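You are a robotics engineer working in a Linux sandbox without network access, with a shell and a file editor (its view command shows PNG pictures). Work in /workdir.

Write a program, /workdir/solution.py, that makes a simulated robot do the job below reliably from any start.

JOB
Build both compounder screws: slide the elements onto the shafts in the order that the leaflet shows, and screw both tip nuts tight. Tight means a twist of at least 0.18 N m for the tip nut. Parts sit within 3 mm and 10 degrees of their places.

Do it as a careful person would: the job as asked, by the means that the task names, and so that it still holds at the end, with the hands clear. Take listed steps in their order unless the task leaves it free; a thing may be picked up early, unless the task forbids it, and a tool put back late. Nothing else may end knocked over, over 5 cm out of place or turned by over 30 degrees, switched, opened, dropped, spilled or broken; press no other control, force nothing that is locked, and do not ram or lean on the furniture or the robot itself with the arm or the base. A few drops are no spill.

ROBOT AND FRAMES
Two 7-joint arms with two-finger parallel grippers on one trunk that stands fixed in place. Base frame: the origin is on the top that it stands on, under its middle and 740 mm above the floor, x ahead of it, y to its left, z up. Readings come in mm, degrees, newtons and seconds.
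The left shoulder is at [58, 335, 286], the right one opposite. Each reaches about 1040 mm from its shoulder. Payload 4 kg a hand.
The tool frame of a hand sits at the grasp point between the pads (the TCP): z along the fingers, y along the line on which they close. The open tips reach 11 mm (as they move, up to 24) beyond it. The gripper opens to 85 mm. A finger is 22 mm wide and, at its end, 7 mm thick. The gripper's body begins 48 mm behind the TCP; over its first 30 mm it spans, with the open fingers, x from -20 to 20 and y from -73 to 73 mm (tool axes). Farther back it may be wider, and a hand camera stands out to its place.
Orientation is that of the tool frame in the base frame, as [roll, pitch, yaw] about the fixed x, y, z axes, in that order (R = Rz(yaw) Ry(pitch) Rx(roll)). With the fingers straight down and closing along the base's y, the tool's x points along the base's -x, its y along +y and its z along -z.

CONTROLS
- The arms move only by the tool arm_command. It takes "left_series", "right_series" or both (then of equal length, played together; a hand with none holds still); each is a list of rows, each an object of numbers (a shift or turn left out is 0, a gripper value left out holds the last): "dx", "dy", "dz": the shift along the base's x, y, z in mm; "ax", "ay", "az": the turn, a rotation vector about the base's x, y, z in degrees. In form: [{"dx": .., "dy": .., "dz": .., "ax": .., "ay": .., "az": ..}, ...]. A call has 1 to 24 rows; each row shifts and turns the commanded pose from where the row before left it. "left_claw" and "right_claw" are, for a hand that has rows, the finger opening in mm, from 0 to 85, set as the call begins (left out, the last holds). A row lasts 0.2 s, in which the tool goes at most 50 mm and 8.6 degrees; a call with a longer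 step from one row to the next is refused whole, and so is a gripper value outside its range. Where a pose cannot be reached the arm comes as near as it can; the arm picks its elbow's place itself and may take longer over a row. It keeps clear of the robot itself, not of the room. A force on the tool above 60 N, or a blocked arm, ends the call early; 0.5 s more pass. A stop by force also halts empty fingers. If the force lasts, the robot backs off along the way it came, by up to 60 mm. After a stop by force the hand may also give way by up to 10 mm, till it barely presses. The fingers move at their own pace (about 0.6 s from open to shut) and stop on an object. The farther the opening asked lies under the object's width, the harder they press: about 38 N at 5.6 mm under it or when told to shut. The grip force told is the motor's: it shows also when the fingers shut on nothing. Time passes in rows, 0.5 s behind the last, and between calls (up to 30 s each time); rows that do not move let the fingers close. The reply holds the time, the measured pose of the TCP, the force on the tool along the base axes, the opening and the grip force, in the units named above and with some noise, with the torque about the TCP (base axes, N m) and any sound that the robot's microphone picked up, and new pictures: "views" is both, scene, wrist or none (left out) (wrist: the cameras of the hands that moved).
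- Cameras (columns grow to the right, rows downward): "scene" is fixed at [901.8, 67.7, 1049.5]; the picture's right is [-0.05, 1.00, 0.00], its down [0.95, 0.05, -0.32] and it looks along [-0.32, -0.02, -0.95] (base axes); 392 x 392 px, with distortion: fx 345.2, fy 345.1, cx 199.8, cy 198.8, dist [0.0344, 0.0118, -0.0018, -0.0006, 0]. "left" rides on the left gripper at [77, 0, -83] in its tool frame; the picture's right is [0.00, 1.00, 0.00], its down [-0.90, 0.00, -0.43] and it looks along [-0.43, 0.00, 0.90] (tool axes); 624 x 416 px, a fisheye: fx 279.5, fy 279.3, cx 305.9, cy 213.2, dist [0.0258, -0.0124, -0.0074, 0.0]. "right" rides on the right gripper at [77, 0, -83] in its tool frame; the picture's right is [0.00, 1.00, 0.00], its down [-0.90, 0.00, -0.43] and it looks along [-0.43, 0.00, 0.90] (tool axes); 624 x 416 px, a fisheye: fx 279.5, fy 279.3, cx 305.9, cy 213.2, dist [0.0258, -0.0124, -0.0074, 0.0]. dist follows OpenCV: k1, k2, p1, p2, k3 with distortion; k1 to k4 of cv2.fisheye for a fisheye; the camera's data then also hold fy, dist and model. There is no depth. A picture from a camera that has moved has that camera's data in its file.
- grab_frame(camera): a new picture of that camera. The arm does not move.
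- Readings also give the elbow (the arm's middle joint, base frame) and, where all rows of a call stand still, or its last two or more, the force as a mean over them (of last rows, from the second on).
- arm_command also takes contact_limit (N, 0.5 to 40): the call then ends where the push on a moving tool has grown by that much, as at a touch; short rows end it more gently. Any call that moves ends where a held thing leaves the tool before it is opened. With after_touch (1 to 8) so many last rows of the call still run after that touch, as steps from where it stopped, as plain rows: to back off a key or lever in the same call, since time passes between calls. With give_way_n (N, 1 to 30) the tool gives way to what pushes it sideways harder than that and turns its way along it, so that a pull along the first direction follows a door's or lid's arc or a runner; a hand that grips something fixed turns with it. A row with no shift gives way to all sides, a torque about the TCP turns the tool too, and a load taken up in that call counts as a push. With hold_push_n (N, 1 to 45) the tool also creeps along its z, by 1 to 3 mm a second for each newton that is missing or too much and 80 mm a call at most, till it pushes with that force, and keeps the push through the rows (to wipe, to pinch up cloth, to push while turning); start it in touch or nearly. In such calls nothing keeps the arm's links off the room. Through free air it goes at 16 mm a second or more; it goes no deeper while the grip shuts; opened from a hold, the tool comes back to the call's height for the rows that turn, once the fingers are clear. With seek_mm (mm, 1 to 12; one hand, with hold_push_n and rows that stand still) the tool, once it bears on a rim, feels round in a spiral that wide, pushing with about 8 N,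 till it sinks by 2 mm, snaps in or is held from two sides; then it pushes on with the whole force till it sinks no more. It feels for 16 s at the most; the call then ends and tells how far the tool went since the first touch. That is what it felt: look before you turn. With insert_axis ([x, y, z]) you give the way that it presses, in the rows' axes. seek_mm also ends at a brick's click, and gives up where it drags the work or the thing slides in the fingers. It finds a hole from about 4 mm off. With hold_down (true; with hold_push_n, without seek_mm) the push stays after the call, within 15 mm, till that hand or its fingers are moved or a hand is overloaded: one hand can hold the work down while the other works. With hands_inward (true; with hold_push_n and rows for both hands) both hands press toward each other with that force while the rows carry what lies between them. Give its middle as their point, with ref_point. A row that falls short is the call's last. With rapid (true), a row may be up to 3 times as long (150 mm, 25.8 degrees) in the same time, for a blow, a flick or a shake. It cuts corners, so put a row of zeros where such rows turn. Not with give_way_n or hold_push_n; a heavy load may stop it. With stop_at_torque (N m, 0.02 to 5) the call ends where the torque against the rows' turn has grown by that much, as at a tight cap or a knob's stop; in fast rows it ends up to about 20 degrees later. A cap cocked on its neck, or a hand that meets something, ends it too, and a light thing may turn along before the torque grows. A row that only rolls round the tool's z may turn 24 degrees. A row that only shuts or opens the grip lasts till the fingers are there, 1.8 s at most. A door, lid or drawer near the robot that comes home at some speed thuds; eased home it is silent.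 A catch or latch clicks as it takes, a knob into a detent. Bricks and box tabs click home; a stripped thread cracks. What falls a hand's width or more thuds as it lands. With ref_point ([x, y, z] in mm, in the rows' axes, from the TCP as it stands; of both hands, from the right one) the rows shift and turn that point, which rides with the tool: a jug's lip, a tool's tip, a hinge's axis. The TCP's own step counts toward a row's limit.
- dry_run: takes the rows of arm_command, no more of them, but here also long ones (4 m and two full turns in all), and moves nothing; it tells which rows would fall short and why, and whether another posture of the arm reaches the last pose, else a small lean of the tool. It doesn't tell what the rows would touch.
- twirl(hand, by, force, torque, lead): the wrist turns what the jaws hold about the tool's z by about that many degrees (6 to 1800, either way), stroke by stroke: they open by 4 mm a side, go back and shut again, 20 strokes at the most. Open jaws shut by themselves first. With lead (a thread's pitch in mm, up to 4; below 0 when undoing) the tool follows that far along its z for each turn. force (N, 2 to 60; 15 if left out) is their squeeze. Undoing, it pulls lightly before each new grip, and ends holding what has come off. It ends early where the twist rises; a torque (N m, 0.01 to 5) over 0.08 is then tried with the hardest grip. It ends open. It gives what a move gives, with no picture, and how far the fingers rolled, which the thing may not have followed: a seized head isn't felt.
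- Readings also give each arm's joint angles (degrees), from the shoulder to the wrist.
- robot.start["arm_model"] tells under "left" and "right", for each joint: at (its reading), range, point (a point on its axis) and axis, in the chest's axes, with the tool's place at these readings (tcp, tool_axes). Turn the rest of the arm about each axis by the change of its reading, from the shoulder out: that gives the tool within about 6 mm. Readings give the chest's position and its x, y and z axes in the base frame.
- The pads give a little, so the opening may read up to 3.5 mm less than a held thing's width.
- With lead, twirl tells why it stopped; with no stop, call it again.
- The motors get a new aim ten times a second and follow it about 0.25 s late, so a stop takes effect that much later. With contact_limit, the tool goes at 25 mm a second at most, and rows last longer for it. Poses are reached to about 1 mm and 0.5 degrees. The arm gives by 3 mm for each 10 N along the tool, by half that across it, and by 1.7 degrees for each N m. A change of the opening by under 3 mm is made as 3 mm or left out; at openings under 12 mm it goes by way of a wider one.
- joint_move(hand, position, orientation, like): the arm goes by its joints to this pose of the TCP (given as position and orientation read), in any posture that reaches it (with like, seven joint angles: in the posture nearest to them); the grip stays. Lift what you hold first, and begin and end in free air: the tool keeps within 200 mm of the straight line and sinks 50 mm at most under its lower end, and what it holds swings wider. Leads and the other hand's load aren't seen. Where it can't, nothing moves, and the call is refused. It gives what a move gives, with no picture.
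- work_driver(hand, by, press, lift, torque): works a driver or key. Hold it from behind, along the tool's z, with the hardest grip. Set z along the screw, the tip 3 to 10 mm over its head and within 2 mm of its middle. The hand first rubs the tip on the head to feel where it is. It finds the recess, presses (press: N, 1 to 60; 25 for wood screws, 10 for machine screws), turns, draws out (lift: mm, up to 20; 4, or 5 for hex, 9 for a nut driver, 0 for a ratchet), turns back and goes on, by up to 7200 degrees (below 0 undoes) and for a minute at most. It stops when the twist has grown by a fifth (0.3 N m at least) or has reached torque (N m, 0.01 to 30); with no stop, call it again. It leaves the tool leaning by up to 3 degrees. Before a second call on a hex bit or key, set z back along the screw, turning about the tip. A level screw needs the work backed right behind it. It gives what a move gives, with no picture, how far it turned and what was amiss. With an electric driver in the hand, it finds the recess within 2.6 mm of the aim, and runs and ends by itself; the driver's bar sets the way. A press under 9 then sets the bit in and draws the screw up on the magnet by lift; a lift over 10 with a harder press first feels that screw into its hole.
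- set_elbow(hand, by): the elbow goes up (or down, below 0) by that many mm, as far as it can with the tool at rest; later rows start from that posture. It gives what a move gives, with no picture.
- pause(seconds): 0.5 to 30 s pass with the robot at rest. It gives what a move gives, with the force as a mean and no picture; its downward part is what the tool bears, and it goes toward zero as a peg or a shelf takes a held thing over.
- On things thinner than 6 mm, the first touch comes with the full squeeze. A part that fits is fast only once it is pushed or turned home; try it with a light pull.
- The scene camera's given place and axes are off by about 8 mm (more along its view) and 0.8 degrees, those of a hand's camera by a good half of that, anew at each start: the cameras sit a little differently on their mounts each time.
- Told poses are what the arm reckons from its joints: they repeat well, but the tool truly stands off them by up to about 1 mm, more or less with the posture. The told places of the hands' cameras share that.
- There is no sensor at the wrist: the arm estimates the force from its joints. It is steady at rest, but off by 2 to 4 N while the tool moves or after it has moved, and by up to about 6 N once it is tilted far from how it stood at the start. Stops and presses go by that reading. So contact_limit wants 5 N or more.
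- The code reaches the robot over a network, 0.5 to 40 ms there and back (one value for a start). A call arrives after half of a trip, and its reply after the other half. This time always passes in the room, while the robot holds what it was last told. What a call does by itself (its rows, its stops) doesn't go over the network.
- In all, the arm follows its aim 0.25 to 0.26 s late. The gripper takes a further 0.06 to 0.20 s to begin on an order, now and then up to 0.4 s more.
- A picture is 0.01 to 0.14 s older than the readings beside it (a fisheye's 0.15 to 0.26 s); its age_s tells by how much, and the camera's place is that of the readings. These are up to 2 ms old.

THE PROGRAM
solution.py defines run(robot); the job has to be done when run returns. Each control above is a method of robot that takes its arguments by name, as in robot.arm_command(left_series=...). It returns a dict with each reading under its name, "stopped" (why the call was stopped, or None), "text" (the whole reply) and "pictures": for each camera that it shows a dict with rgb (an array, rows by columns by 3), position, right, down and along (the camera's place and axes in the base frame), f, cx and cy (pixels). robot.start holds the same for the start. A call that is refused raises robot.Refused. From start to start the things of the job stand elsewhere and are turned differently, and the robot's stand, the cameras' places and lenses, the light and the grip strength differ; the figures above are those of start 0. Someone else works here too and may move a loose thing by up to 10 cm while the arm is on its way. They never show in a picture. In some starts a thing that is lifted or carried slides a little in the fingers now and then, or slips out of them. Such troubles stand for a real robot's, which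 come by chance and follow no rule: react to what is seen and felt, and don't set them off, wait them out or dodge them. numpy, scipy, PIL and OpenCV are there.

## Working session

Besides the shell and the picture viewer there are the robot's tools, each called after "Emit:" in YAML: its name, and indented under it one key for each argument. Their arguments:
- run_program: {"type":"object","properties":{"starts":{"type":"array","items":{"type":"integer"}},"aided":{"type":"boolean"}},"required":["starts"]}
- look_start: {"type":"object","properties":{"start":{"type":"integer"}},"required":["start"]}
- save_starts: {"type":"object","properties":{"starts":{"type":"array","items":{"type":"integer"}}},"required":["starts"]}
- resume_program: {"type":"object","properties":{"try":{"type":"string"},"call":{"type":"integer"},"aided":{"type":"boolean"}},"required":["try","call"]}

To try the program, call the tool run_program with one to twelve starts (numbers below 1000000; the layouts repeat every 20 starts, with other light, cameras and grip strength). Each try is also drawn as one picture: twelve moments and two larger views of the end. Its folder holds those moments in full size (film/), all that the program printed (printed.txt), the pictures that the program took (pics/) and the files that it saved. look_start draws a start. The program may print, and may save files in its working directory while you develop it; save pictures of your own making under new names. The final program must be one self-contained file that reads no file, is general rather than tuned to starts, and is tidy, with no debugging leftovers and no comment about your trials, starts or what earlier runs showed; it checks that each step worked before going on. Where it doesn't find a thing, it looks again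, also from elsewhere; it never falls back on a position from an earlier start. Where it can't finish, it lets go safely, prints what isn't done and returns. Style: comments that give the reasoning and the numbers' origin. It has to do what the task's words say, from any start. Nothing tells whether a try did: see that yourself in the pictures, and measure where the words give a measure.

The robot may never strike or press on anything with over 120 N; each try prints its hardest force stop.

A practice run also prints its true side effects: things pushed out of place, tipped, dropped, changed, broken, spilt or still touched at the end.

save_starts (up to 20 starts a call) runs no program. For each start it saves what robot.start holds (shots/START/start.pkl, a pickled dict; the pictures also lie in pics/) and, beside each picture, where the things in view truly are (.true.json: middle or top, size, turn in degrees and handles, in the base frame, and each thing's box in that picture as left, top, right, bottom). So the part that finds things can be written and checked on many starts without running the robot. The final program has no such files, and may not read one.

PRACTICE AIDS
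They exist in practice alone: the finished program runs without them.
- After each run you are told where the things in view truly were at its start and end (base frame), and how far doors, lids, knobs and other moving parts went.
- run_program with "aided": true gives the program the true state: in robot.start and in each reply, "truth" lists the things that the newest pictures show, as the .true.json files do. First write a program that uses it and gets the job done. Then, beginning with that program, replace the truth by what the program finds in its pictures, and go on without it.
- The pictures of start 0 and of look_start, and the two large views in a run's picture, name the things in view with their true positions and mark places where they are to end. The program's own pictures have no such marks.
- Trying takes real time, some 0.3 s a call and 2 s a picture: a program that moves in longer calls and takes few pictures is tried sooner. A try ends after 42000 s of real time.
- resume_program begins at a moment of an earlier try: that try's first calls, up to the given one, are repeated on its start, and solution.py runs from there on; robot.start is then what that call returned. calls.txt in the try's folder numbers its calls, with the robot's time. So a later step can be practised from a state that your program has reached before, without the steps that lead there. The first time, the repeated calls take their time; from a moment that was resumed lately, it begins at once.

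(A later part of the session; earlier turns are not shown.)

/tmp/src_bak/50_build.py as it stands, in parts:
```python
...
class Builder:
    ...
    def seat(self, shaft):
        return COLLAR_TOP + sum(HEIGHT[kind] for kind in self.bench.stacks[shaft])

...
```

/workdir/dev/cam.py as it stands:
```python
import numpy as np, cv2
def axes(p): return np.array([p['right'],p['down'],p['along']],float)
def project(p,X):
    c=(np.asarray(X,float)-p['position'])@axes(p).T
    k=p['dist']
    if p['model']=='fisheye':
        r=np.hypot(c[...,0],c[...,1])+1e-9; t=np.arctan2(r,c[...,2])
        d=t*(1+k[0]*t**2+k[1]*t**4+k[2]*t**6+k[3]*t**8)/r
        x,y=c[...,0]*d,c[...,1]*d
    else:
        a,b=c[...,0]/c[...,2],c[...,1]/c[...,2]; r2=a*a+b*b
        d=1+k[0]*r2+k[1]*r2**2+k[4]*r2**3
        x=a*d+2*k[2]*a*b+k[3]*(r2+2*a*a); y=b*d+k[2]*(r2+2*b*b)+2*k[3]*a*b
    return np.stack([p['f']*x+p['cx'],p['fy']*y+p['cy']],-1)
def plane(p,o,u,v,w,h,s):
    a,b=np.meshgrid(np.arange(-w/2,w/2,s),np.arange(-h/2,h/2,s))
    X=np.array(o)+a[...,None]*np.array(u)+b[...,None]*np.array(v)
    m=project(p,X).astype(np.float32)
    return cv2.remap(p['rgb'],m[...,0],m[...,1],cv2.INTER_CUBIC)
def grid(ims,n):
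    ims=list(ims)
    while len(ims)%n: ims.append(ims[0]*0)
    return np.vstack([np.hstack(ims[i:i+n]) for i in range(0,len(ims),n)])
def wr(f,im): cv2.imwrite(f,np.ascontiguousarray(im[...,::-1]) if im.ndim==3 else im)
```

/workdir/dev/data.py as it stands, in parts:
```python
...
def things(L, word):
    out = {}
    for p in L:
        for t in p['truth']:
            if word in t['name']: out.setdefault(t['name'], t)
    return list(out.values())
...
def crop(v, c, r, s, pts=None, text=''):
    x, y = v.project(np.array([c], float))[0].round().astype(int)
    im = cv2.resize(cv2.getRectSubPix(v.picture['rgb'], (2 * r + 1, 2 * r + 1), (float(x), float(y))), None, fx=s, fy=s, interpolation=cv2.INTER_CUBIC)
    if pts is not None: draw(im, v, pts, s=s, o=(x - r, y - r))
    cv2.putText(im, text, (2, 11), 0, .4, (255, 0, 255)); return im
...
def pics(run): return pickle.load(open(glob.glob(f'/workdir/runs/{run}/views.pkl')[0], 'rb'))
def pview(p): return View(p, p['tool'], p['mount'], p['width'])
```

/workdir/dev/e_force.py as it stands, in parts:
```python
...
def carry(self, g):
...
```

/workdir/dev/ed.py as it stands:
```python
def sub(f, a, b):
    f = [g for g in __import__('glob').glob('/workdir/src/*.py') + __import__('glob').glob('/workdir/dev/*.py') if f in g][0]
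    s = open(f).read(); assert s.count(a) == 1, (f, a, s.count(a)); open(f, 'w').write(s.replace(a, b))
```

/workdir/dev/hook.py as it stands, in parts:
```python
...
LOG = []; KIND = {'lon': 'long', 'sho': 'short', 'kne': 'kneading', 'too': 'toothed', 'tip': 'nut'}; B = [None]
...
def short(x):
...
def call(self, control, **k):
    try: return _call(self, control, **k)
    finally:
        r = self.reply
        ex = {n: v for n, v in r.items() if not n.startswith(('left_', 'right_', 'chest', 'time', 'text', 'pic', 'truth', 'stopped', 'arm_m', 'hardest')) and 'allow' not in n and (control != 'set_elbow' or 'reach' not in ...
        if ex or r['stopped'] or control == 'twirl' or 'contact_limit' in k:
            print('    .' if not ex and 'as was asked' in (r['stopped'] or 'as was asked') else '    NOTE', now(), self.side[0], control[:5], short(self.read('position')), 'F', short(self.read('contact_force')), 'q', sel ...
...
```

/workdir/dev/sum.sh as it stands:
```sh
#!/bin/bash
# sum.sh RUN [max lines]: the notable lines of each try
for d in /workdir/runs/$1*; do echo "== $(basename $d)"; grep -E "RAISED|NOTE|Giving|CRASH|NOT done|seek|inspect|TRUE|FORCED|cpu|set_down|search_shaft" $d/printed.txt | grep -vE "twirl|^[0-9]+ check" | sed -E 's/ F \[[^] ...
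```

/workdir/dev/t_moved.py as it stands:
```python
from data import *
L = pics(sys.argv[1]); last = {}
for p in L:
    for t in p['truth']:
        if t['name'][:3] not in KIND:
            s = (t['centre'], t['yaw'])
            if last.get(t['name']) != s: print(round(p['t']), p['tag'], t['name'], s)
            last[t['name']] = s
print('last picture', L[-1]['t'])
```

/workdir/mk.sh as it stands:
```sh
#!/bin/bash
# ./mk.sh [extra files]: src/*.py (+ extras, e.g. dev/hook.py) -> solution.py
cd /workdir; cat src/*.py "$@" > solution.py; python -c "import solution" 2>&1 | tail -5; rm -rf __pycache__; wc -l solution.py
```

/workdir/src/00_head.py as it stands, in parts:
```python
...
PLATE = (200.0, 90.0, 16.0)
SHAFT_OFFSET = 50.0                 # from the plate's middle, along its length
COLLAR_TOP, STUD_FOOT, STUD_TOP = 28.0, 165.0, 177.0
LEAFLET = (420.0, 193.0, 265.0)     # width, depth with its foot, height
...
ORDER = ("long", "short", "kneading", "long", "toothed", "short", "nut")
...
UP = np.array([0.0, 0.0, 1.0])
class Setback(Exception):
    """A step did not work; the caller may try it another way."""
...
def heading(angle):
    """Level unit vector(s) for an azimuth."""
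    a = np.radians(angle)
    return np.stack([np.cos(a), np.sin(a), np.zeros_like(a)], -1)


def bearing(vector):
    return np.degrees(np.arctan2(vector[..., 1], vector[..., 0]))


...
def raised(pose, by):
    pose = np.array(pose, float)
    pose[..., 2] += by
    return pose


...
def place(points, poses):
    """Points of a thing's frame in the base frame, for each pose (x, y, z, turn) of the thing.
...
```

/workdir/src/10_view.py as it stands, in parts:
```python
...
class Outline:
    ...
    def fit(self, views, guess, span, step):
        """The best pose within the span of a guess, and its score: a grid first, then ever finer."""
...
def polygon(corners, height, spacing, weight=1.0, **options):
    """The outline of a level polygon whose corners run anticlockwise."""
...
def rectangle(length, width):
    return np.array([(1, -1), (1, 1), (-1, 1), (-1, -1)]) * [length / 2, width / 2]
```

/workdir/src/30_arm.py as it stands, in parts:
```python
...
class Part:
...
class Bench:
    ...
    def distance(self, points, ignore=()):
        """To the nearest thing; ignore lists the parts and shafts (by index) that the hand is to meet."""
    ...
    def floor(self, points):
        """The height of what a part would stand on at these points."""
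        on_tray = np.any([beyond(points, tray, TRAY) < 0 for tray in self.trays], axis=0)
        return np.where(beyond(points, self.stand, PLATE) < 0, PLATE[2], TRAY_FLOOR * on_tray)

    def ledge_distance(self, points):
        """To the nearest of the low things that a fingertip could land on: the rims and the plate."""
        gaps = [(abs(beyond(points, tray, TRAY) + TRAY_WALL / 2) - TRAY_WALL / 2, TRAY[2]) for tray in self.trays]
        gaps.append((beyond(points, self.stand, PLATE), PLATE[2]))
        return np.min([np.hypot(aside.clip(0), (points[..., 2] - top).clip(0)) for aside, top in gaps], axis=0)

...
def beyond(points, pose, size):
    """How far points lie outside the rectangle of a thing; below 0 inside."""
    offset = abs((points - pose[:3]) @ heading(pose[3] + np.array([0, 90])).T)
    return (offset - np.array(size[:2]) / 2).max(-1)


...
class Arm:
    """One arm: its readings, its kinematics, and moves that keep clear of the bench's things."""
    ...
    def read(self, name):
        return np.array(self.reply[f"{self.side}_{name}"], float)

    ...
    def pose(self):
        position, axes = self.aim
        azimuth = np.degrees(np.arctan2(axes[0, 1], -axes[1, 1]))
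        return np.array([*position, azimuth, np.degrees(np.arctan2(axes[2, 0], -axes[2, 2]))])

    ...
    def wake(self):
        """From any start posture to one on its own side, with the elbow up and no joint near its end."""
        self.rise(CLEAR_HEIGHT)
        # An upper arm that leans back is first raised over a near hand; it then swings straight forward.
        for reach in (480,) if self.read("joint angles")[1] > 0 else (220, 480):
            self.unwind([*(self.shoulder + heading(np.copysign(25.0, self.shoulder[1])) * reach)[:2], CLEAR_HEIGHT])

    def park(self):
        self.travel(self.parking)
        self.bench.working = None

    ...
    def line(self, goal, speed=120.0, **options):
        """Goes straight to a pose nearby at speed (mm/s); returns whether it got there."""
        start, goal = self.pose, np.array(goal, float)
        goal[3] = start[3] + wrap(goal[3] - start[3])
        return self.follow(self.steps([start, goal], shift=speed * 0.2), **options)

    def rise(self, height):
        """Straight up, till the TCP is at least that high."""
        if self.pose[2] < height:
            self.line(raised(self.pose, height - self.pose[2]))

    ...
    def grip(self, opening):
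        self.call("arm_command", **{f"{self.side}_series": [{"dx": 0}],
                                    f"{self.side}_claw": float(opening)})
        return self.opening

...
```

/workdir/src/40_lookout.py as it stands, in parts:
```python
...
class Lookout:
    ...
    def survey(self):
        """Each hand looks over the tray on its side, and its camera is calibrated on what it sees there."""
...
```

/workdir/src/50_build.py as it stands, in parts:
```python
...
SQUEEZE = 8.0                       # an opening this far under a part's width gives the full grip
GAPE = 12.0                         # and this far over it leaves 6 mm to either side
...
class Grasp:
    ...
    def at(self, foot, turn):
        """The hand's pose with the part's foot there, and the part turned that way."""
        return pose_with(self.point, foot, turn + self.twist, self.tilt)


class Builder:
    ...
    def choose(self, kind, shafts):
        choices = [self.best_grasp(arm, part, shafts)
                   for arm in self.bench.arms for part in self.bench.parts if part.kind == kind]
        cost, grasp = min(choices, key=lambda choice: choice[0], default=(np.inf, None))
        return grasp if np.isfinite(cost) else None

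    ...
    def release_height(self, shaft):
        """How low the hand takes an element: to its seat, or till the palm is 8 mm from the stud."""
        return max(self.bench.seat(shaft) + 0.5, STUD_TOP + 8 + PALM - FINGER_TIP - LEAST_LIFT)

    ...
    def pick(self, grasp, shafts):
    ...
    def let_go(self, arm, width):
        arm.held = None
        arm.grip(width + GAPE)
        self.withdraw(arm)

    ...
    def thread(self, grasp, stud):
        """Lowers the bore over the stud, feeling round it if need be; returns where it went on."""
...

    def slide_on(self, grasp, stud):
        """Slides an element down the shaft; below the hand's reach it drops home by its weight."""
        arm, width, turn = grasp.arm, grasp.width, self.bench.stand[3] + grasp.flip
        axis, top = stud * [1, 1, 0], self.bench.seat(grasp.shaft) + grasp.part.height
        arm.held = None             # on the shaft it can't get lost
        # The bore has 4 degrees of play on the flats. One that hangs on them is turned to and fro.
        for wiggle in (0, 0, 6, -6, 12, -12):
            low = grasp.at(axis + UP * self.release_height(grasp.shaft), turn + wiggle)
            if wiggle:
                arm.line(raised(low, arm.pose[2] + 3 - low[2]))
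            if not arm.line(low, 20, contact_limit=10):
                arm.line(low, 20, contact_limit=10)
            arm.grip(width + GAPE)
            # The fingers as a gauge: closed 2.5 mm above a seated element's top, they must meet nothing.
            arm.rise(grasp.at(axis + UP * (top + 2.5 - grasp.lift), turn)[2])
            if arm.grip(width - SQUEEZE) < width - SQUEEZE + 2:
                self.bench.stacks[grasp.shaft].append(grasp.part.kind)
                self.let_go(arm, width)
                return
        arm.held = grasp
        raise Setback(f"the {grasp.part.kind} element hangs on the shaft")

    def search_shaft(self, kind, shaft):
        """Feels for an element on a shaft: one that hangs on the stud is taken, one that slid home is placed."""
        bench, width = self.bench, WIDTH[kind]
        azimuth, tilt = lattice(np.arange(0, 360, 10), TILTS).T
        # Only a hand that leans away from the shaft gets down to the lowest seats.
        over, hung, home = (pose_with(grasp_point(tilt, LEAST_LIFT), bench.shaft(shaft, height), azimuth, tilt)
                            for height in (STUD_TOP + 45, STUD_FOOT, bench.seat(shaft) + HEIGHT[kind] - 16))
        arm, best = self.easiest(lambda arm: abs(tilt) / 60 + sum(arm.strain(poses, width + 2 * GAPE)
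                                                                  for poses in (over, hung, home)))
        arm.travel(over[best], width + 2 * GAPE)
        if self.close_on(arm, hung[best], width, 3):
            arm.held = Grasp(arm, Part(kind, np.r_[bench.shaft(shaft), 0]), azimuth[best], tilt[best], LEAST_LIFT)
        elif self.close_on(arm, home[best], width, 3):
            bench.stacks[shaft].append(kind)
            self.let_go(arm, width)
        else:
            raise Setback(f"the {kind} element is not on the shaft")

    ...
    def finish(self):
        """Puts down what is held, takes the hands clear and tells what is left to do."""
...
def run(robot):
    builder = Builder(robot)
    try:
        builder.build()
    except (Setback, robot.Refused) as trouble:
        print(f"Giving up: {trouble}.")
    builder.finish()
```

```bash
cd /workdir; for s in 897 918 939; do echo == $s; grep -E "FORCED|slipped out.*'\)|thud" runs/019_start$s/printed.txt | sed -E 's/ F \[[^]]*\] q \[[^]]*\]//; s/the commanded pose is n.?//' | cut -c1-130 | head -32; done; grep -c thud runs/01[3678]*/printed.txt | tr '\n' ' '
```

```text
== 897
182 FORCED mid long [465.0, 94.5, 264.4, -140.8, 0.4]
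    NOTE 183 l arm_c [461.2, 100.8, 275.8] w 42.9  {'heard': 'thud'}
384 FORCED mid short [392.6, -34.7, 215.2, 51.6, -0.0]
    NOTE 385 l arm_c [384.9, -39.1, 226.7] w 43.7  {'heard': 'thud'}
460 FORCED mid short [435.9, -52.5, 176.4, 145.7, 10.0]
    NOTE 461 r arm_c [442.9, -44.0, 188.8] w 43.7  {'heard': 'thud'}
622 FORCED mid kneading [442.3, 27.4, 216.6, 56.8, 10.0]
    NOTE 623 l arm_c [442.8, 22.2, 228.9] w 43.3  {'heard': 'thud'}
832 pick (<l long[300.1, -105.5, 4.0, 87.5]/0.38/1 az228 t0 l14 s1 f0> (1)) RAISED Lost('the part slipped out of the fingers')
918 FORCED mid toothed [539.0, 118.3, 256.7, 32.6, 10.1]
    NOTE 919 l arm_c [537.1, 123.2, 268.9] w 42.9  {'heard': 'thud'}
996 pick (<l toothed[781.2, 368.2, 4.0, 65.6]/0.43/0 az406 t10 l4 s1 f180> (1)) RAISED Lost('the part slipped out of the fingers')
1038 carry (<l toothed[782.0, 367.8, 4.0, 59.1]/0.42/0 az399 t10 l4 s1 f180>) RAISED Lost('the part slipped out of the fingers')
1102 FORCED mid short [404.8, -1.8, 198.5, 71.1, 10.0]
    NOTE 1104 l arm_c [394.9, -9.5, 211.7] w 43.7  {'heard': 'thud'}
1194 pick (<l short[640.6, 268.1, 4.0, 71.2]/0.41/0 az81 t0 l4 s0 f0> (0 1)) RAISED Lost('the part slipped out of the fingers')
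1302 FORCED mid nut [536.0, 68.0, 175.2, 25.8, -0.0]
    NOTE 1304 l arm_c [526.5, 60.5, 187.5] w 34.7  {'heard': 'thud'}
1655 FORCED stud nut [451.8, 168.0, 217.0, -128.8, -0.0]
== 918
146 FORCED mid long [331.6, 73.4, 215.2, 38.3, 10.0]
    NOTE 147 r arm_c [332.0, 63.8, 227.5] w 42.9  {'heard': 'thud'}
    NOTE 354 l arm_c [560.9, 115.1, 153.1] w 26.7  15 (left hand): the held thing left the tool; {'heard': 'thud'}
426 FORCED mid short [376.5, 71.1, 250.0, -146.4, 19.9]
    NOTE 427 l arm_c [372.7, 69.7, 262.1] w 43.5  {'heard': 'thud'}
546 FORCED sight kneading [359.1, 183.2, 233.2, -52.4, 0.0]
    NOTE 547 l arm_c [367.9, 193.7, 245.3] w 43.5  {'heard': 'thud'}
== 939
141 FORCED mid long [388.4, 9.8, 219.6, 111.0, 10.0]
    NOTE 142 r arm_c [377.0, 17.8, 231.9] w 43.5  {'heard': 'thud'}
222 FORCED mid long [310.4, -14.1, 245.9, -144.1, 1.0]
    NOTE 224 l arm_c [316.5, -11.6, 257.8] w 43.2  {'heard': 'thud'}
409 FORCED mid short [327.0, -76.6, 168.0, 55.7, -0.1]
    NOTE 410 l arm_c [333.5, -80.4, 179.8] w 43.2  {'heard': 'thud'}
530 FORCED stud kneading [486.9, 130.4, 218.5, 93.5, 10.0]
570 FORCED mid kneading [487.5, 141.8, 279.9, -156.6, -0.1]
    NOTE 571 l arm_c [494.2, 133.6, 292.1] w 43.5  {'heard': 'thud, thud'}
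runs/013_start400/printed.txt:0 runs/013_start421/printed.txt:0 runs/013_start442/printed.txt:0 runs/013_start463/printed.txt:0 runs/016_start421/printed.txt:0 runs/016_start463/printed.txt:0 runs/017_start605/printed.txt:3 runs/017_start626/printed.txt:2 runs/017_start647/printed.txt:1 runs/018_start708/printed.txt:0 runs/018_start729/printed.txt:0 runs/018_start750/printed.txt:0 runs/018_start771/printed.txt:3 runs/018_start792/printed.txt:0 runs/018_start813/printed.txt:0 runs/018_start834/printed.txt:0 runs/018_start855/printed.txt:1 
```

```bash
cd /workdir && for s in 864 876; do echo == $s; grep -E "FORCED|thud" runs/019_start$s/printed.txt | sed -E 's/ F \[[^]]*\] q \[[^]]*\]//; s/the commanded pose is n.?//' | cut -c1-110 | head -16; done; cat > dev/e_rel.py <<'EOF'

def _run(robot):
    b = Builder(robot); bench = b.bench
    for arm in bench.arms: arm.wake()
    for arm in bench.arms: arm.park()
    b.lookout.survey()
    for shaft, height in ((0, 150), (1, 111)):
        g = b.pick(b.choose('long', [shaft]), [shaft]); print('PART', short(g.part))
        stud = b.thread(g, b.carry(g))
        b.release_height = lambda s: height
        b.slide_on(g, stud)
    for kind, h in (('kneading', 200), ('toothed', 70)):
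        g = b.pick(b.choose(kind, [0, 1]), [0, 1]); arm = g.arm
        arm.rise(h + 26); arm.held = None; arm.grip(60); arm.call('pause', seconds=2)
    b.finish()
EOF
bash mk.sh dev/hook.py dev/e_rel.py
```

```text
== 864
137 FORCED mid long [402.3, -67.3, 163.6, 103.7, 10.0]
    NOTE 138 r arm_c [391.6, -68.7, 174.9] w 43.7  {'heard': 'thud'}
385 FORCED sight long [329.0, -5.4, 239.4, 56.8, -0.0]
    NOTE 386 l arm_c [326.3, -12.0, 251.4] w 43.7  {'heard': 'thud'}
564 FORCED sight short [421.6, 93.2, 234.5, -144.1, 10.0]
    NOTE 565 l arm_c [414.0, 93.0, 247.1] w 44.1  {'heard': 'thud'}
1074 FORCED mid kneading [507.7, 123.3, 217.7, -122.4, 30.1]
    NOTE 1075 l arm_c [518.1, 120.4, 230.0] w 43.7  {'heard': 'thud'}
1410 FORCED mid long [343.3, 10.8, 318.3, 43.5, 10.0]
    NOTE 1411 r arm_c [342.6, 13.2, 330.6] w 43.7  {'heard': 'thud'}
== 876
218 FORCED mid long [425.4, 6.9, 222.4, 127.5, 10.0]
    NOTE 220 r arm_c [434.2, 9.9, 234.0] w 43.5  {'heard': 'thud'}
426 FORCED mid short [391.5, 48.8, 307.2, 29.2, 10.3]
    NOTE 428 r arm_c [403.4, 48.6, 319.2] w 43.2  {'heard': 'thud'}
767 FORCED mid short [496.3, 141.5, 223.4, -52.8, 35.8]
    NOTE 768 l arm_c [490.6, 143.5, 235.3] w 43.5  {'heard': 'thud'}
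1042 FORCED mid long [500.2, 133.1, 228.0, 94.0, -0.6]
    NOTE 1043 l arm_c [488.7, 123.3, 239.6] w 42.8  {'heard': 'thud'}
1362 FORCED sight toothed [510.3, 214.2, 234.0, -127.8, 10.2]
    NOTE 1363 l arm_c [499.3, 216.3, 246.4] w 42.8  {'heard': 'thud'}
    NOTE 1365 l arm_c [527.6, 179.0, 200.9] w 85.2  {'heard': 'thud, thud, thud'}
1643 solution.py
```

Emit:
run_program:
  starts: [729]
  aided: true

```text
start 729: the program ran to its end; ended at 218 s after 91 calls; force stops 0; side effects: none; picture: runs/020_start729/film.png
truly, at the start (base frame, mm): screw shaft stand middle [430.0, 102.0, 88.0], turned 48.0 degrees; long conveying element middle [171.0, -107.0, 19.0], turned -84.0 degrees; long conveying element middle [585.0, 146.0, 15.0], turned -29.0 degrees; short conveying element middle [281.0, -254.0, 13.0], turned 161.0 degrees; short conveying element middle [127.0, -153.0, 13.0], turned 158.0 degrees; kneading block middle [287.0, -34.0, 17.0], turned -130.0 degrees; kneading block middle [758.0, 522.0, 13.0], turned -23.0 degrees; long conveying element middle [286.0, -131.0, 19.0], turned 27.0 degrees; long conveying element middle [767.0, 216.0, 19.0], turned 1.0 degrees; toothed mixing element middle [751.0, 304.0, 12.0], turned 172.0 degrees; toothed mixing element middle [817.0, 334.0, 12.0], turned 30.0 degrees; short conveying element middle [697.0, 189.0, 13.0], turned 172.0 degrees; short conveying element middle [401.0, -128.0, 13.0], turned 39.0 degrees; tip nut middle [694.0, 366.0, 18.0], turned -51.0 degrees; tip nut middle [297.0, -334.0, 14.0], turned -127.0 degrees; compounder screw leaflet middle [332.0, 306.0, 133.0], turned 56.0 degrees
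truly, at the end (base frame, mm): screw shaft stand middle [430.0, 102.0, 88.0], turned 48.0 degrees; long conveying element middle [171.0, -107.0, 19.0], turned -84.0 degrees; long conveying element middle [463.0, 140.0, 43.0], turned -134.0 degrees; short conveying element middle [281.0, -254.0, 13.0], turned 161.0 degrees; short conveying element middle [127.0, -153.0, 13.0], turned 158.0 degrees; kneading block middle [285.0, -34.0, 17.0], turned -132.0 degrees; kneading block middle [758.0, 522.0, 13.0], turned -23.0 degrees; long conveying element middle [397.0, 65.0, 43.0], turned -131.0 degrees; long conveying element middle [767.0, 216.0, 19.0], turned 1.0 degrees; toothed mixing element middle [749.0, 306.0, 12.0], turned 174.0 degrees; toothed mixing element middle [817.0, 334.0, 12.0], turned 29.0 degrees; short conveying element middle [697.0, 189.0, 13.0], turned 172.0 degrees; short conveying element middle [401.0, -128.0, 13.0], turned 39.0 degrees; tip nut middle [694.0, 366.0, 18.0], turned -51.0 degrees; tip nut middle [297.0, -334.0, 14.0], turned -127.0 degrees; compounder screw leaflet middle [332.0, 306.0, 133.0], turned 56.0 degrees
```

```bash
cd /workdir && cat > dev/e_map.py <<'EOF'

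def _run(robot):
    b = Builder(robot); bench = b.bench
    for arm in bench.arms: arm.wake()
    for arm in bench.arms: arm.park()
    b.lookout.survey()
    Arm.call = _call
    for shaft, kind in ((0, 'long'), (1, 'long'), (0, 'short')):
        g = b.pick(b.choose(kind, [shaft]), [shaft]); arm = g.arm
        stud = b.thread(g, b.carry(g)); turn = bench.stand[3] + g.flip
        st = [t for t in LOG[-1]['truth'] if 'stand' in t['name']][0]
        def probe(u, v, w=0):
            axis = stud * [1, 1, 0] + heading(turn) * u + heading(turn + 90) * v
            arm.line(raised(arm.pose, g.at(axis + UP * 168, turn)[2] - arm.pose[2]), 40)
            arm.line(g.at(axis + UP * 168, turn + w))
            ok = arm.line(g.at(axis + UP * 148, turn + w), 20, contact_limit=10)
            return '    .' if ok else '%5.1f' % (arm.pose[2] - g.at(axis, turn)[2] - 100)
        for v in np.arange(-1.2, 1.3, 0.6):
            print('MAP %4.1f' % v, *[probe(u, v) for u in np.arange(-2.4, 2.5, 0.6)])
        print('MAP yaw ', *[probe(0, 0, w) for w in range(-16, 17, 4)])
        b.slide_on(g, stud)
    b.finish()
EOF
bash mk.sh dev/hook.py dev/e_map.py
```

```text
1650 solution.py
```

Emit:
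run_program:
  starts: [729]
  aided: true

```text
start 729: the program ran to its end; ended at 758 s after 575 calls; force stops 0; side effects: none; picture: runs/021_start729/film.png
truly, at the start (base frame, mm): screw shaft stand middle [430.0, 102.0, 88.0], turned 48.0 degrees; long conveying element middle [171.0, -107.0, 19.0], turned -84.0 degrees; long conveying element middle [585.0, 146.0, 15.0], turned -29.0 degrees; short conveying element middle [281.0, -254.0, 13.0], turned 161.0 degrees; short conveying element middle [127.0, -153.0, 13.0], turned 158.0 degrees; kneading block middle [287.0, -34.0, 17.0], turned -130.0 degrees; kneading block middle [758.0, 522.0, 13.0], turned -23.0 degrees; long conveying element middle [286.0, -131.0, 19.0], turned 27.0 degrees; long conveying element middle [767.0, 216.0, 19.0], turned 1.0 degrees; toothed mixing element middle [751.0, 304.0, 12.0], turned 172.0 degrees; toothed mixing element middle [817.0, 334.0, 12.0], turned 30.0 degrees; short conveying element middle [697.0, 189.0, 13.0], turned 172.0 degrees; short conveying element middle [401.0, -128.0, 13.0], turned 39.0 degrees; tip nut middle [694.0, 366.0, 18.0], turned -51.0 degrees; tip nut middle [297.0, -334.0, 14.0], turned -127.0 degrees; compounder screw leaflet middle [332.0, 306.0, 133.0], turned 56.0 degrees
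truly, at the end (base frame, mm): screw shaft stand middle [430.0, 102.0, 88.0], turned 48.0 degrees; long conveying element middle [171.0, -107.0, 19.0], turned -84.0 degrees; long conveying element middle [463.0, 139.0, 43.0], turned -131.0 degrees; short conveying element middle [281.0, -254.0, 13.0], turned 161.0 degrees; short conveying element middle [127.0, -153.0, 13.0], turned 158.0 degrees; kneading block middle [287.0, -34.0, 17.0], turned -130.0 degrees; kneading block middle [758.0, 522.0, 13.0], turned -23.0 degrees; long conveying element middle [397.0, 65.0, 43.0], turned -135.0 degrees; long conveying element middle [767.0, 216.0, 19.0], turned 1.0 degrees; toothed mixing element middle [751.0, 304.0, 12.0], turned 172.0 degrees; toothed mixing element middle [817.0, 334.0, 12.0], turned 30.0 degrees; short conveying element middle [697.0, 189.0, 13.0], turned 172.0 degrees; short conveying element middle [397.0, 65.0, 67.0], turned 51.0 degrees; tip nut middle [694.0, 366.0, 18.0], turned -51.0 degrees; tip nut middle [297.0, -334.0, 14.0], turned -127.0 degrees; compounder screw leaflet middle [332.0, 306.0, 133.0], turned 56.0 degrees
```

```bash
cd /workdir && grep -E "MAP|thread|CRASH|RAISED" runs/021_start729/printed.txt | cut -c1-140
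```

```text
143 thread (<r long[286.1, -131.2, 4.0, 27.0]/0.49/0 az156 t10 l10 s0 f180> [396.7, 64.7, 177.0]) -> [396.7, 64.7, 177.0]
MAP -1.2     .     .  56.6  54.9  55.2  55.4  55.8  56.1  56.2
MAP -0.6  56.2  63.5  56.6  56.1  57.0  56.7  56.8  56.7  56.9
MAP  0.0  56.7  56.9  56.4  56.9  56.3  56.4  56.6  56.1  57.6
MAP  0.6  56.0  55.7  56.0  55.9  55.7  55.4  56.0  55.9  56.1
MAP  1.2  56.0  55.6  55.4  55.4  55.1  54.9  55.9  56.5  55.8
MAP yaw   57.4  56.6     .  52.5  55.9  57.1  57.6  58.2  58.6
352 thread (<r long[584.4, 145.6, 0.0, 150.0]/0.46/0 az451 t10 l4 s1 f0> [463.3, 139.3, 177.0]) -> [463.3, 139.3, 177.0]
MAP -1.2  51.2     .     .  57.6  56.0  57.3  57.3  62.5  53.9
MAP -0.6     .     .     .     .     .     .     .     .     .
MAP  0.0     .     .     .     .     .     .     .     .     .
MAP  0.6     .     .     .     .  57.3  57.1  56.9  57.4  57.9
MAP  1.2  57.2  57.2     .     .  56.2  57.2  57.0     .  58.9
MAP yaw   59.4  59.0  58.3  56.8     .     .  57.3  58.1  59.1
560 thread (<r short[400.6, -128.2, 4.0, 39.1]/0.37/0 az59 t0 l4 s0 f0> [396.5, 65.4, 177.0]) -> [396.5, 65.4, 177.0]
MAP -1.2     .     .     .     .     .     .  52.1  55.4  55.4
MAP -0.6  54.9  54.6  54.6  54.8  54.5  54.5  54.2  54.9  57.5
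MAP  0.0  55.1  54.7  54.3  54.2  54.2  54.0  54.3  53.9  55.3
MAP  0.6  54.3  54.2  53.7  53.5  53.7  54.1  54.9  55.0  55.4
MAP  1.2  54.1  54.2  54.4  53.9  53.8  53.8  54.1  54.7  55.0
MAP yaw   55.8  55.2  52.9  53.0  54.2  55.2  56.2  56.4  56.9
```

```bash
cd /workdir && python - <<'EOF'
s = open('/workdir/src/50_build.py').read()
a, b = s.index('    def slide_on'), s.index('    def search_shaft')
s = s[:a] + '''    def slide_on(self, grasp, stud):
        """Slides an element down the shaft; below the hand's reach it runs home by its weight."""
        arm, width, turn = grasp.arm, grasp.width, self.bench.stand[3] + grasp.flip
        axis, top = stud * [1, 1, 0], self.bench.seat(grasp.shaft) + grasp.part.height
        low, keyed = axis + UP * self.release_height(grasp.shaft), grasp.at(axis + UP * FLATS_TOP, turn)[2]
        arm.held = None             # on the shaft it can't get lost
        for _ in range(3):
            # The bore has about 3 degrees of play on the flats. One that hangs on them is turned to and fro.
            for wiggle in (0, 3, -3, 6, -6, 10, -10, 14, -14):
                pose = grasp.at(low, turn + wiggle)
                if wiggle:
                    arm.line(raised(arm.pose, 5), 25)
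                    arm.line(raised(pose, arm.pose[2] - pose[2]))
                if any(arm.line(pose, 20, contact_limit=10) for _ in range(2)) or arm.pose[2] < keyed:
                    break
            arm.grip(width + GAPE)
            # The fingers as a gauge: closed 2.5 mm above a seated element's top, they must meet nothing.
            arm.rise(grasp.at(axis + UP * (top + 2.5 - grasp.lift), turn)[2])
            if arm.grip(width - SQUEEZE) < width - SQUEEZE + 2:
                self.bench.stacks[grasp.shaft].append(grasp.part.kind)
                self.let_go(arm, width)
                return
        arm.held = grasp
        raise Setback(f"the {grasp.part.kind} element hangs on the shaft")

''' + s[b:]
open('/workdir/src/50_build.py', 'w').write(s)
import sys; sys.path.insert(0, '/workdir/dev')
from ed import sub
sub('00_head', "COLLAR_TOP, STUD_FOOT, STUD_TOP = 28.0, 165.0, 177.0", "COLLAR_TOP, FLATS_TOP, STUD_FOOT, STUD_TOP = 28.0, 153.0, 165.0, 177.0")
EOF
bash dev/sum.sh 019_start864 200 150 | grep -v NOTE | sed -n 6,62p; bash dev/sum.sh 019_start918 200 150 | grep -v NOTE | tail -9
```

```text
   TRUE [('long ', [409.0, 2.0, 17.0], 90, 85.0), ('knead', [429.0, -133.0, 17.0], 0, -47.0)]
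297 inspect (long [423.4, -103.3, 4.0]) -> True
   TRUE [('long ', [409.0, 2.0, 17.0], 90, 85.0)]
297 seek (long [391.4, -68.8, 175.5]) -> None
304 pick (<r long[308.0, -153.2, 4.0, 114.3]/0.55/0 az164 t10 l10 s1 f0> (0 1)) RAISED Lost('the long part is not where it was seen')
327 seek (long [308.0, -153.2, 4.0]) -> None
385 FORCED sight long [329.0, -5.4, 239.4, 56.8, -0.0]
462 inspect (long [410.3, 7.0, 0.0]) -> True
   TRUE [('long ', [409.0, 2.0, 17.0], 90, 85.0), ('long ', [307.0, -31.0, 21.0], 90, 135.0)]
462 seek (long [327.3, -12.0, 251.4]) -> None
564 FORCED sight short [421.6, 93.2, 234.5, -144.1, 10.0]
624 inspect (short [452.9, 85.0, 16.0]) -> False
   TRUE [('long ', [409.0, 2.0, 17.0], 90, 85.0), ('long ', [307.0, -31.0, 21.0], 90, 135.0)]
659 inspect (short [379.9, 90.0, 16.0]) -> False
   TRUE [('long ', [409.0, 2.0, 17.0], 90, 85.0), ('long ', [307.0, -31.0, 21.0], 90, 135.0)]
730 inspect (short [306.5, -34.0, 4.0]) -> False
   TRUE [('long ', [409.0, 2.0, 17.0], 90, 85.0), ('long ', [307.0, -31.0, 21.0], 90, 135.0)]
796 inspect (short [611.2, 355.4, 4.0]) -> False
   TRUE [('long ', [409.0, 2.0, 17.0], 90, 85.0), ('long ', [307.0, -31.0, 21.0], 90, 135.0), ('tooth', [640.0, 360.0, 12.0], 0, 132.0)]
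827 inspect (short [458.2, 153.4, 16.0]) -> False
   TRUE [('long ', [409.0, 2.0, 17.0], 90, 85.0), ('long ', [307.0, -31.0, 21.0], 90, 135.0)]
893 inspect (short [489.1, 117.5, 16.0]) -> False
   TRUE [('long ', [409.0, 2.0, 17.0], 90, 85.0), ('long ', [307.0, -31.0, 21.0], 90, 135.0)]
924 inspect (short [408.1, 53.5, 16.0]) -> False
   TRUE [('long ', [409.0, 2.0, 17.0], 90, 85.0), ('long ', [307.0, -31.0, 21.0], 90, 135.0)]
984 inspect (short [412.2, 4.5, 0.0]) -> True
   TRUE [('long ', [409.0, 2.0, 17.0], 90, 85.0), ('long ', [307.0, -31.0, 21.0], 90, 135.0)]
984 seek (short [413.9, 93.0, 246.6]) -> None
1074 FORCED mid kneading [507.7, 123.3, 217.7, -122.4, 30.1]
1090 seek (kneading [517.9, 120.2, 229.8]) -> None
1111 pick (<l kneading[504.9, 117.9, 16.0, 71.6]/0.37/0 az222 t10 l4 s0 f0> (0)) RAISED Lost('the kneading part is not where it was seen')
1128 seek (kneading [504.9, 117.9, 16.0]) -> None
1149 pick (<l kneading[504.9, 117.6, 16.0, 73.0]/0.42/1 az223 t10 l4 s0 f0> (0)) RAISED Lost('the kneading part is not where it was seen')
1201 inspect (kneading [495.9, 117.6, 16.0]) -> True
   TRUE [('long ', [409.0, 2.0, 17.0], 90, 85.0), ('long ', [307.0, -31.0, 21.0], 90, 135.0), ('knead', [505.0, 119.0, 32.0], 0, -107.0)]
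1201 seek (kneading [504.9, 117.6, 16.0]) -> None
1305 inspect (long [415.1, 10.0, 0.0]) -> False
   TRUE [('long ', [409.0, 2.0, 17.0], 90, 85.0), ('long ', [307.0, -31.0, 21.0], 90, 135.0)]
1334 inspect (long [308.1, -26.0, 4.0]) -> True
   TRUE [('long ', [409.0, 2.0, 17.0], 90, 85.0), ('long ', [307.0, -31.0, 21.0], 90, 135.0)]
1334 seek (long None) -> None
1389 seek (long [363.2, -97.9, 4.0]) -> None
1389 set_down (<l long[306.8, -30.6, 4.0, 225.7]/0.35/0/LEAN90m17 az226 t-15 l4 sNone f0.0>) -> None
1410 FORCED mid long [343.3, 10.8, 318.3, 43.5, 10.0]
1481 inspect (long [334.1, 55.3, 16.0]) -> False
   TRUE [('long ', [409.0, 2.0, 17.0], 90, 85.0), ('long ', [301.0, 40.0, 23.0], 148, 76.0)]
1515 inspect (long [387.1, 95.3, 16.0]) -> False
   TRUE [('long ', [409.0, 2.0, 17.0], 90, 85.0), ('long ', [301.0, 40.0, 23.0], 148, 76.0)]
1580 inspect (long [300.2, 33.8, 0.0]) -> True
   TRUE [('long ', [409.0, 2.0, 17.0], 90, 85.0), ('long ', [301.0, 40.0, 23.0], 148, 76.0)]
1580 seek (long [343.1, 13.3, 330.3]) -> None
1624 seek (long [204.2, -137.0, 4.0]) -> None
1624 set_down (<l long[301.6, 38.4, 0.0, 45.9]/0.49/0/LEAN33m23 az46 t30 l14 sNone f0.0>) -> None
1726 inspect (long [416.1, 6.8, 0.0]) -> False
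   TRUE [('long ', [409.0, 2.0, 17.0], 90, 85.0)]
1810 inspect (long [398.9, -8.1, 0.0]) -> False
   TRUE [('long ', [409.0, 2.0, 17.0], 90, 85.0)]
426 FORCED mid short [376.5, 71.1, 250.0, -146.4, 19.9]
443 seek (short [372.9, 69.9, 262.0]) -> None
546 FORCED sight kneading [359.1, 183.2, 233.2, -52.4, 0.0]
562 seek (kneading [367.8, 193.8, 245.2]) -> None
587 seek (kneading None) -> None
Giving up: no kneading part is to be found within reach.
Shaft 1: NOT done, it lacks kneading, long, toothed, short, nut.
Shaft 2: NOT done, it lacks long, toothed, short, nut.
cpu 132 sim 603 pics 72
```

```bash
cd /workdir && cat > dev/t_pl.py <<'EOF'
from data import *
L = pics('019_start864')
st = things(L, 'stand')[0]; print(st); st = np.array([*st['centre'][:2], 0, st['yaw']])
P = [p for p in L if p['tag2'] == 'look_at' and 590 < p['t'] < 660]
V = [pview(p) for p in P]
for h in (14, 16, 18, 19, 20, 22):
    print(h, [(lambda r: round(float(r[1]), 3))(polygon(rectangle(*PLATE[:2]), h, 6, contrast=teal_edge, wall=w).fit(V, st, (3, 3, 0, 2), 1)) for w in (h - 3, h)])
ims = []
for p in P[1:10:3]:
    v = pview(p); ims.append(crop(v, st[:3] + UP * 20, 140, 1.5, place(np.r_[polygon(rectangle(*PLATE[:2]), 19, 6).points], st)))
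cv2.imwrite('v/a.png', np.hstack(ims)[..., ::-1])
EOF
python dev/t_pl.py
```

```text
{'name': 'screw shaft stand', 'centre': [412.0, 89.0, 88.0], 'size': [200.0, 90.0, 177.0], 'yaw': -143.0, 'tilt': 0, 'foot_top_z': [0.0, 177.0]}
14 [0.197, 0.183]
16 [0.242, 0.229]
18 [0.226, 0.213]
19 [0.199, 0.185]
20 [0.172, 0.158]
22 [0.137, 0.122]
```

View /workdir/v/a.png

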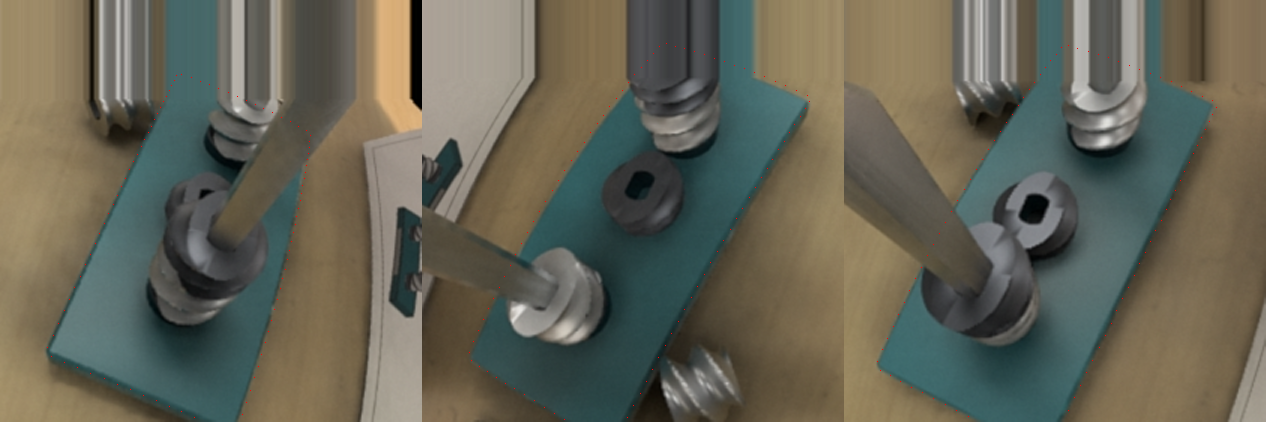

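```bash
cd /workdir && python - <<'EOF'
import sys; sys.path.insert(0, '/workdir/dev')
from ed import sub
sub('00_head', "PLATE = (200.0, 90.0, 16.0)\n", "PLATE = (200.0, 90.0, 19.0)\nPLATE_EDGE = 16.0                   # the height at which its outline shows\n")
sub('20_find', "polygon(rectangle(*PLATE[:2]), PLATE[2], 12, contrast=teal_edge, wall=PLATE[2])", "polygon(rectangle(*PLATE[:2]), PLATE_EDGE, 12, contrast=teal_edge, wall=PLATE_EDGE)")
EOF
cat > dev/t_feas.py <<'EOF'
from data import *
class Fake:
    def __init__(self, n): self.start = pickle.load(open(f'/workdir/shots/{n}/start.pkl', 'rb'))
def world(run):
    L = pics(run); b = Builder(Fake(int(run.split('start')[1]) % 20)); B = b.bench
    pose = lambda t: np.array([*t['centre'][:2], 0, t['yaw']])
    B.stand = pose(things(L, 'stand')[0]); B.trays = [pose(t) for t in things(L, 'tray')]
    line = [l for l in open(glob.glob(f'/workdir/runs/{run}/printed.txt')[0]) if l.startswith('   parts')][1]
    B.leaflet = np.array(eval(line.split('leaf ')[1].split(']')[0] + ']')); B.leaflet_doubt = 8
    B.area = np.r_[np.mean(B.trays, 0)[:3], bearing(B.trays[1] - B.trays[0])]
    B.stacks = (list(ORDER[:3]), list(ORDER[:4]))
    return b, B
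if __name__ == '__main__':
    b, B = world(sys.argv[2:][int(sys.argv[1])]); rng = np.random.default_rng(0)
    front = heading(B.leaflet[3]); side = np.cross(UP, front)
    for v in range(-150, 151, 25):
        row = ['', '']
        for u in range(-175, 176, 25):
            p = B.stand[:3] + front * v + side * u; p[2] = B.floor(p)
            bad = B.distance(p + UP * 10) < 15 or (p - B.leaflet[:3]) @ front < 18 or -5 < beyond(p, B.stand, PLATE) < 18 or (p[2] < 10 and B.ledge_distance(p) < 18)
            for i, lean in enumerate((0, 90)):
                part = Part('short', np.r_[p, rng.uniform(0, 360)], lean=lean, middle=17.5); B.parts = [part]
                row[i] += ' ' + ('#' if bad else '.' if b.choose('short', []) else 'X'); B.parts = []
        print(row[0], '   |', row[1])
EOF
cat par.sh; (timeout 560 python dev/t_feas.py 0 019_start918 > /tmp/f0 2>&1 & timeout 560 python dev/t_feas.py 0 019_start864 > /tmp/f1 2>&1; wait); tail -14 /tmp/f0; echo; tail -14 /tmp/f1
```

```text
#!/bin/bash
# runs a dev test on both halves of the data
export OMP_NUM_THREADS=1 OPENBLAS_NUM_THREADS=1
python $1 0 ${@:2} >/tmp/0.txt 2>&1 & python $1 1 ${@:2} >/tmp/1.txt 2>&1; wait
tail -qn ${N:-20} /tmp/0.txt /tmp/1.txt | cut -c1-${W:-220}
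 # # # # # # # # # # # # # # #    |  # # # # # # # # # # # # # # #
 # # # # # # # # # # # # # # #    |  # # # # # # # # # # # # # # #
 # # # # # # # # # # # # # # #    |  # # # # # # # # # # # # # # #
 . . . # # X X X X X X X . . .    |  . . . # # X X X . . . . . . .
 # . . # . # # # # # # . # # #    |  # . . # . # # # # # # . # # #
 # . . # # # # . X X . # . # #    |  # . . # # # # . X X . # . # #
 # . . # # # # X # # # # . # .    |  # . . # # # # X # # # # . # .
 # . . # . . . . # # # # . # #    |  # . . # . . . X # # # # . # #
 # . . . # # # # # # . # . # #    |  # . . . # # # # # # . # . # #
 # # . . . . . . . . # # . # #    |  # # . . . . . . . . # # . # #
 # # . . . . . . . . . . . . #    |  # # . . . . . . . . . . . . #
 # # . . . . . . . . . . . . #    |  # # . . . . . . . . . . . . #
 # # . . . . . . . . . . . . #    |  # # . . . . . . . . . . . . #

 # # # # # # # # # # # # # # #    |  # # # # # # # # # # # # # # #
 # # # # # # # # # # # # # # #    |  # # # # # # # # # # # # # # #
 # # # # # # # # # # # # # # #    |  # # # # # # # # # # # # # # #
 . . . . . X X . . . . . . . .    |  . . . . . X . . X . . . . . .
 # # # # # # # # # # # # . . .    |  # # # # # # # # # # # # . . .
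 . . # # # # # . X # . # . . #    |  . . # # # # # X X # . # . . #
 . . # # # # # X # # # # . . .    |  . . # # # # # X # # # # . . .
 . . # # . # . . # # # # . . .    |  . . # # . # X . # # # # . . .
 . . # # # # # # # # # # . . .    |  . . # # # # # # # # # # . . .
 . . # . . . . . . . . . . . .    |  . . # . . . . . . . . . . . .
 . . # . . . . . . . . . . . .    |  . . # . . . . . . . . . . . .
 . . # . . . . . . . . . . . .    |  . . # . . . . . . . . . . . .
 . . # . . . . . . . . . . . .    |  . . # . . . . . . . . . . . .
```

```bash
cd /workdir && for s in 918 939; do python dev/t_moved.py 019_start$s | tail -n +5; done; grep -E "inspect|choose|pick" runs/019_start864/printed.txt | awk '$1<=330 || ($1>=980 && $1<=1070)' | cut -c1-130; grep -A1 "^327 scan" runs/019_start864/printed.txt | grep -oE "long\[[^]]*\]/[0-9.]+/[0-9](/LEAN[-0-9m]*)?" | tr '\n' ' '; cat > /tmp/t.py <<'EOF'
import sys; sys.path.insert(0, '/workdir/dev')
from t_feas import *
b, B = world('019_start864')
B.parts = [Part('long', np.array([409, 2, 0, 175.]), lean=90, middle=17.5)]
print(b.choose('long', []))
EOF
python /tmp/t.py | cut -c1-400
```

```text
551 look_round compounder screw leaflet ([286.0, 275.0, 133.0], 39.0)
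last picture 586.7
574 look_round compounder screw leaflet ([299.0, 275.0, 133.0], 45.0)
97 choose (long (0 1)) -> <r long[379.4, -182.1, 4.0, 105.5]/0.60/0 az136 t10 l10 s1 f0>
135 pick (<r long[379.3, -182.4, 4.0, 104.9]/0.60/0 az135 t10 l10 s1 f0> (0 1)) -> <r long[379.3, -182.4, 4.0, 104.9]/0.60/0 az135
204 inspect (long [436.4, -161.8, 4.0]) -> False
232 inspect (long [457.4, -141.8, 4.0]) -> False
297 inspect (long [423.4, -103.3, 4.0]) -> True
297 choose (long (0 1)) -> <r long[307.8, -153.4, 4.0, 111.7]/0.55/0 az162 t10 l10 s1 f0>
304 pick (<r long[308.0, -153.2, 4.0, 114.3]/0.55/0 az164 t10 l10 s1 f0> (0 1)) RAISED Lost('the long part is not where it was see
327 choose (long (0 1)) -> <r long[326.2, -62.8, 4.0, 114.3]/0.60/0 az164 t10 l10 s1 f0>
984 inspect (short [412.2, 4.5, 0.0]) -> True
984 choose (short (0)) -> <l short[596.2, 236.2, 4.0, 99.1]/0.45/0 az429 t0 l4 s0 f180>
997 pick (<l short[596.1, 236.2, 4.0, 99.9]/0.45/0 az430 t0 l4 s0 f180> (0)) -> <l short[596.1, 236.2, 4.0, 99.9]/0.45/0 az427 t0 
1018 choose (kneading (0 1)) -> <l kneading[428.2, -134.6, 4.0, 132.8]/0.41/0 az183 t0 l14 s1 f0>
1030 pick (<l kneading[428.5, -133.8, 4.0, 132.9]/0.41/0 az183 t0 l14 s1 f0> (0 1)) -> <l kneading[428.5, -133.8, 4.0, 132.9]/0.41
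1053 choose (kneading (0)) -> <l kneading[849.9, 324.9, 4.0, 57.6]/0.56/0 az408 t40 l14 s0 f0>
1065 pick (<l kneading[848.7, 325.1, 4.0, 58.1]/0.56/0 az408 t40 l14 s0 f0> (0)) -> <l kneading[848.7, 325.1, 4.0, 58.1]/0.56/0 az
long[326.2, -62.8, 4.0, 114.3]/0.60/0 long[625.4, 301.6, 4.0, 40.2]/0.57/0 long[700.5, 330.2, 4.0, 53.9]/0.54/0 NoneTraceback (most recent call last):
  File "/workdir/dev/t_moved.py", line 6, in <module>
    s = (t['centre'], t['yaw'])
                      ~^^^^^^^
KeyError: 'yaw'
```

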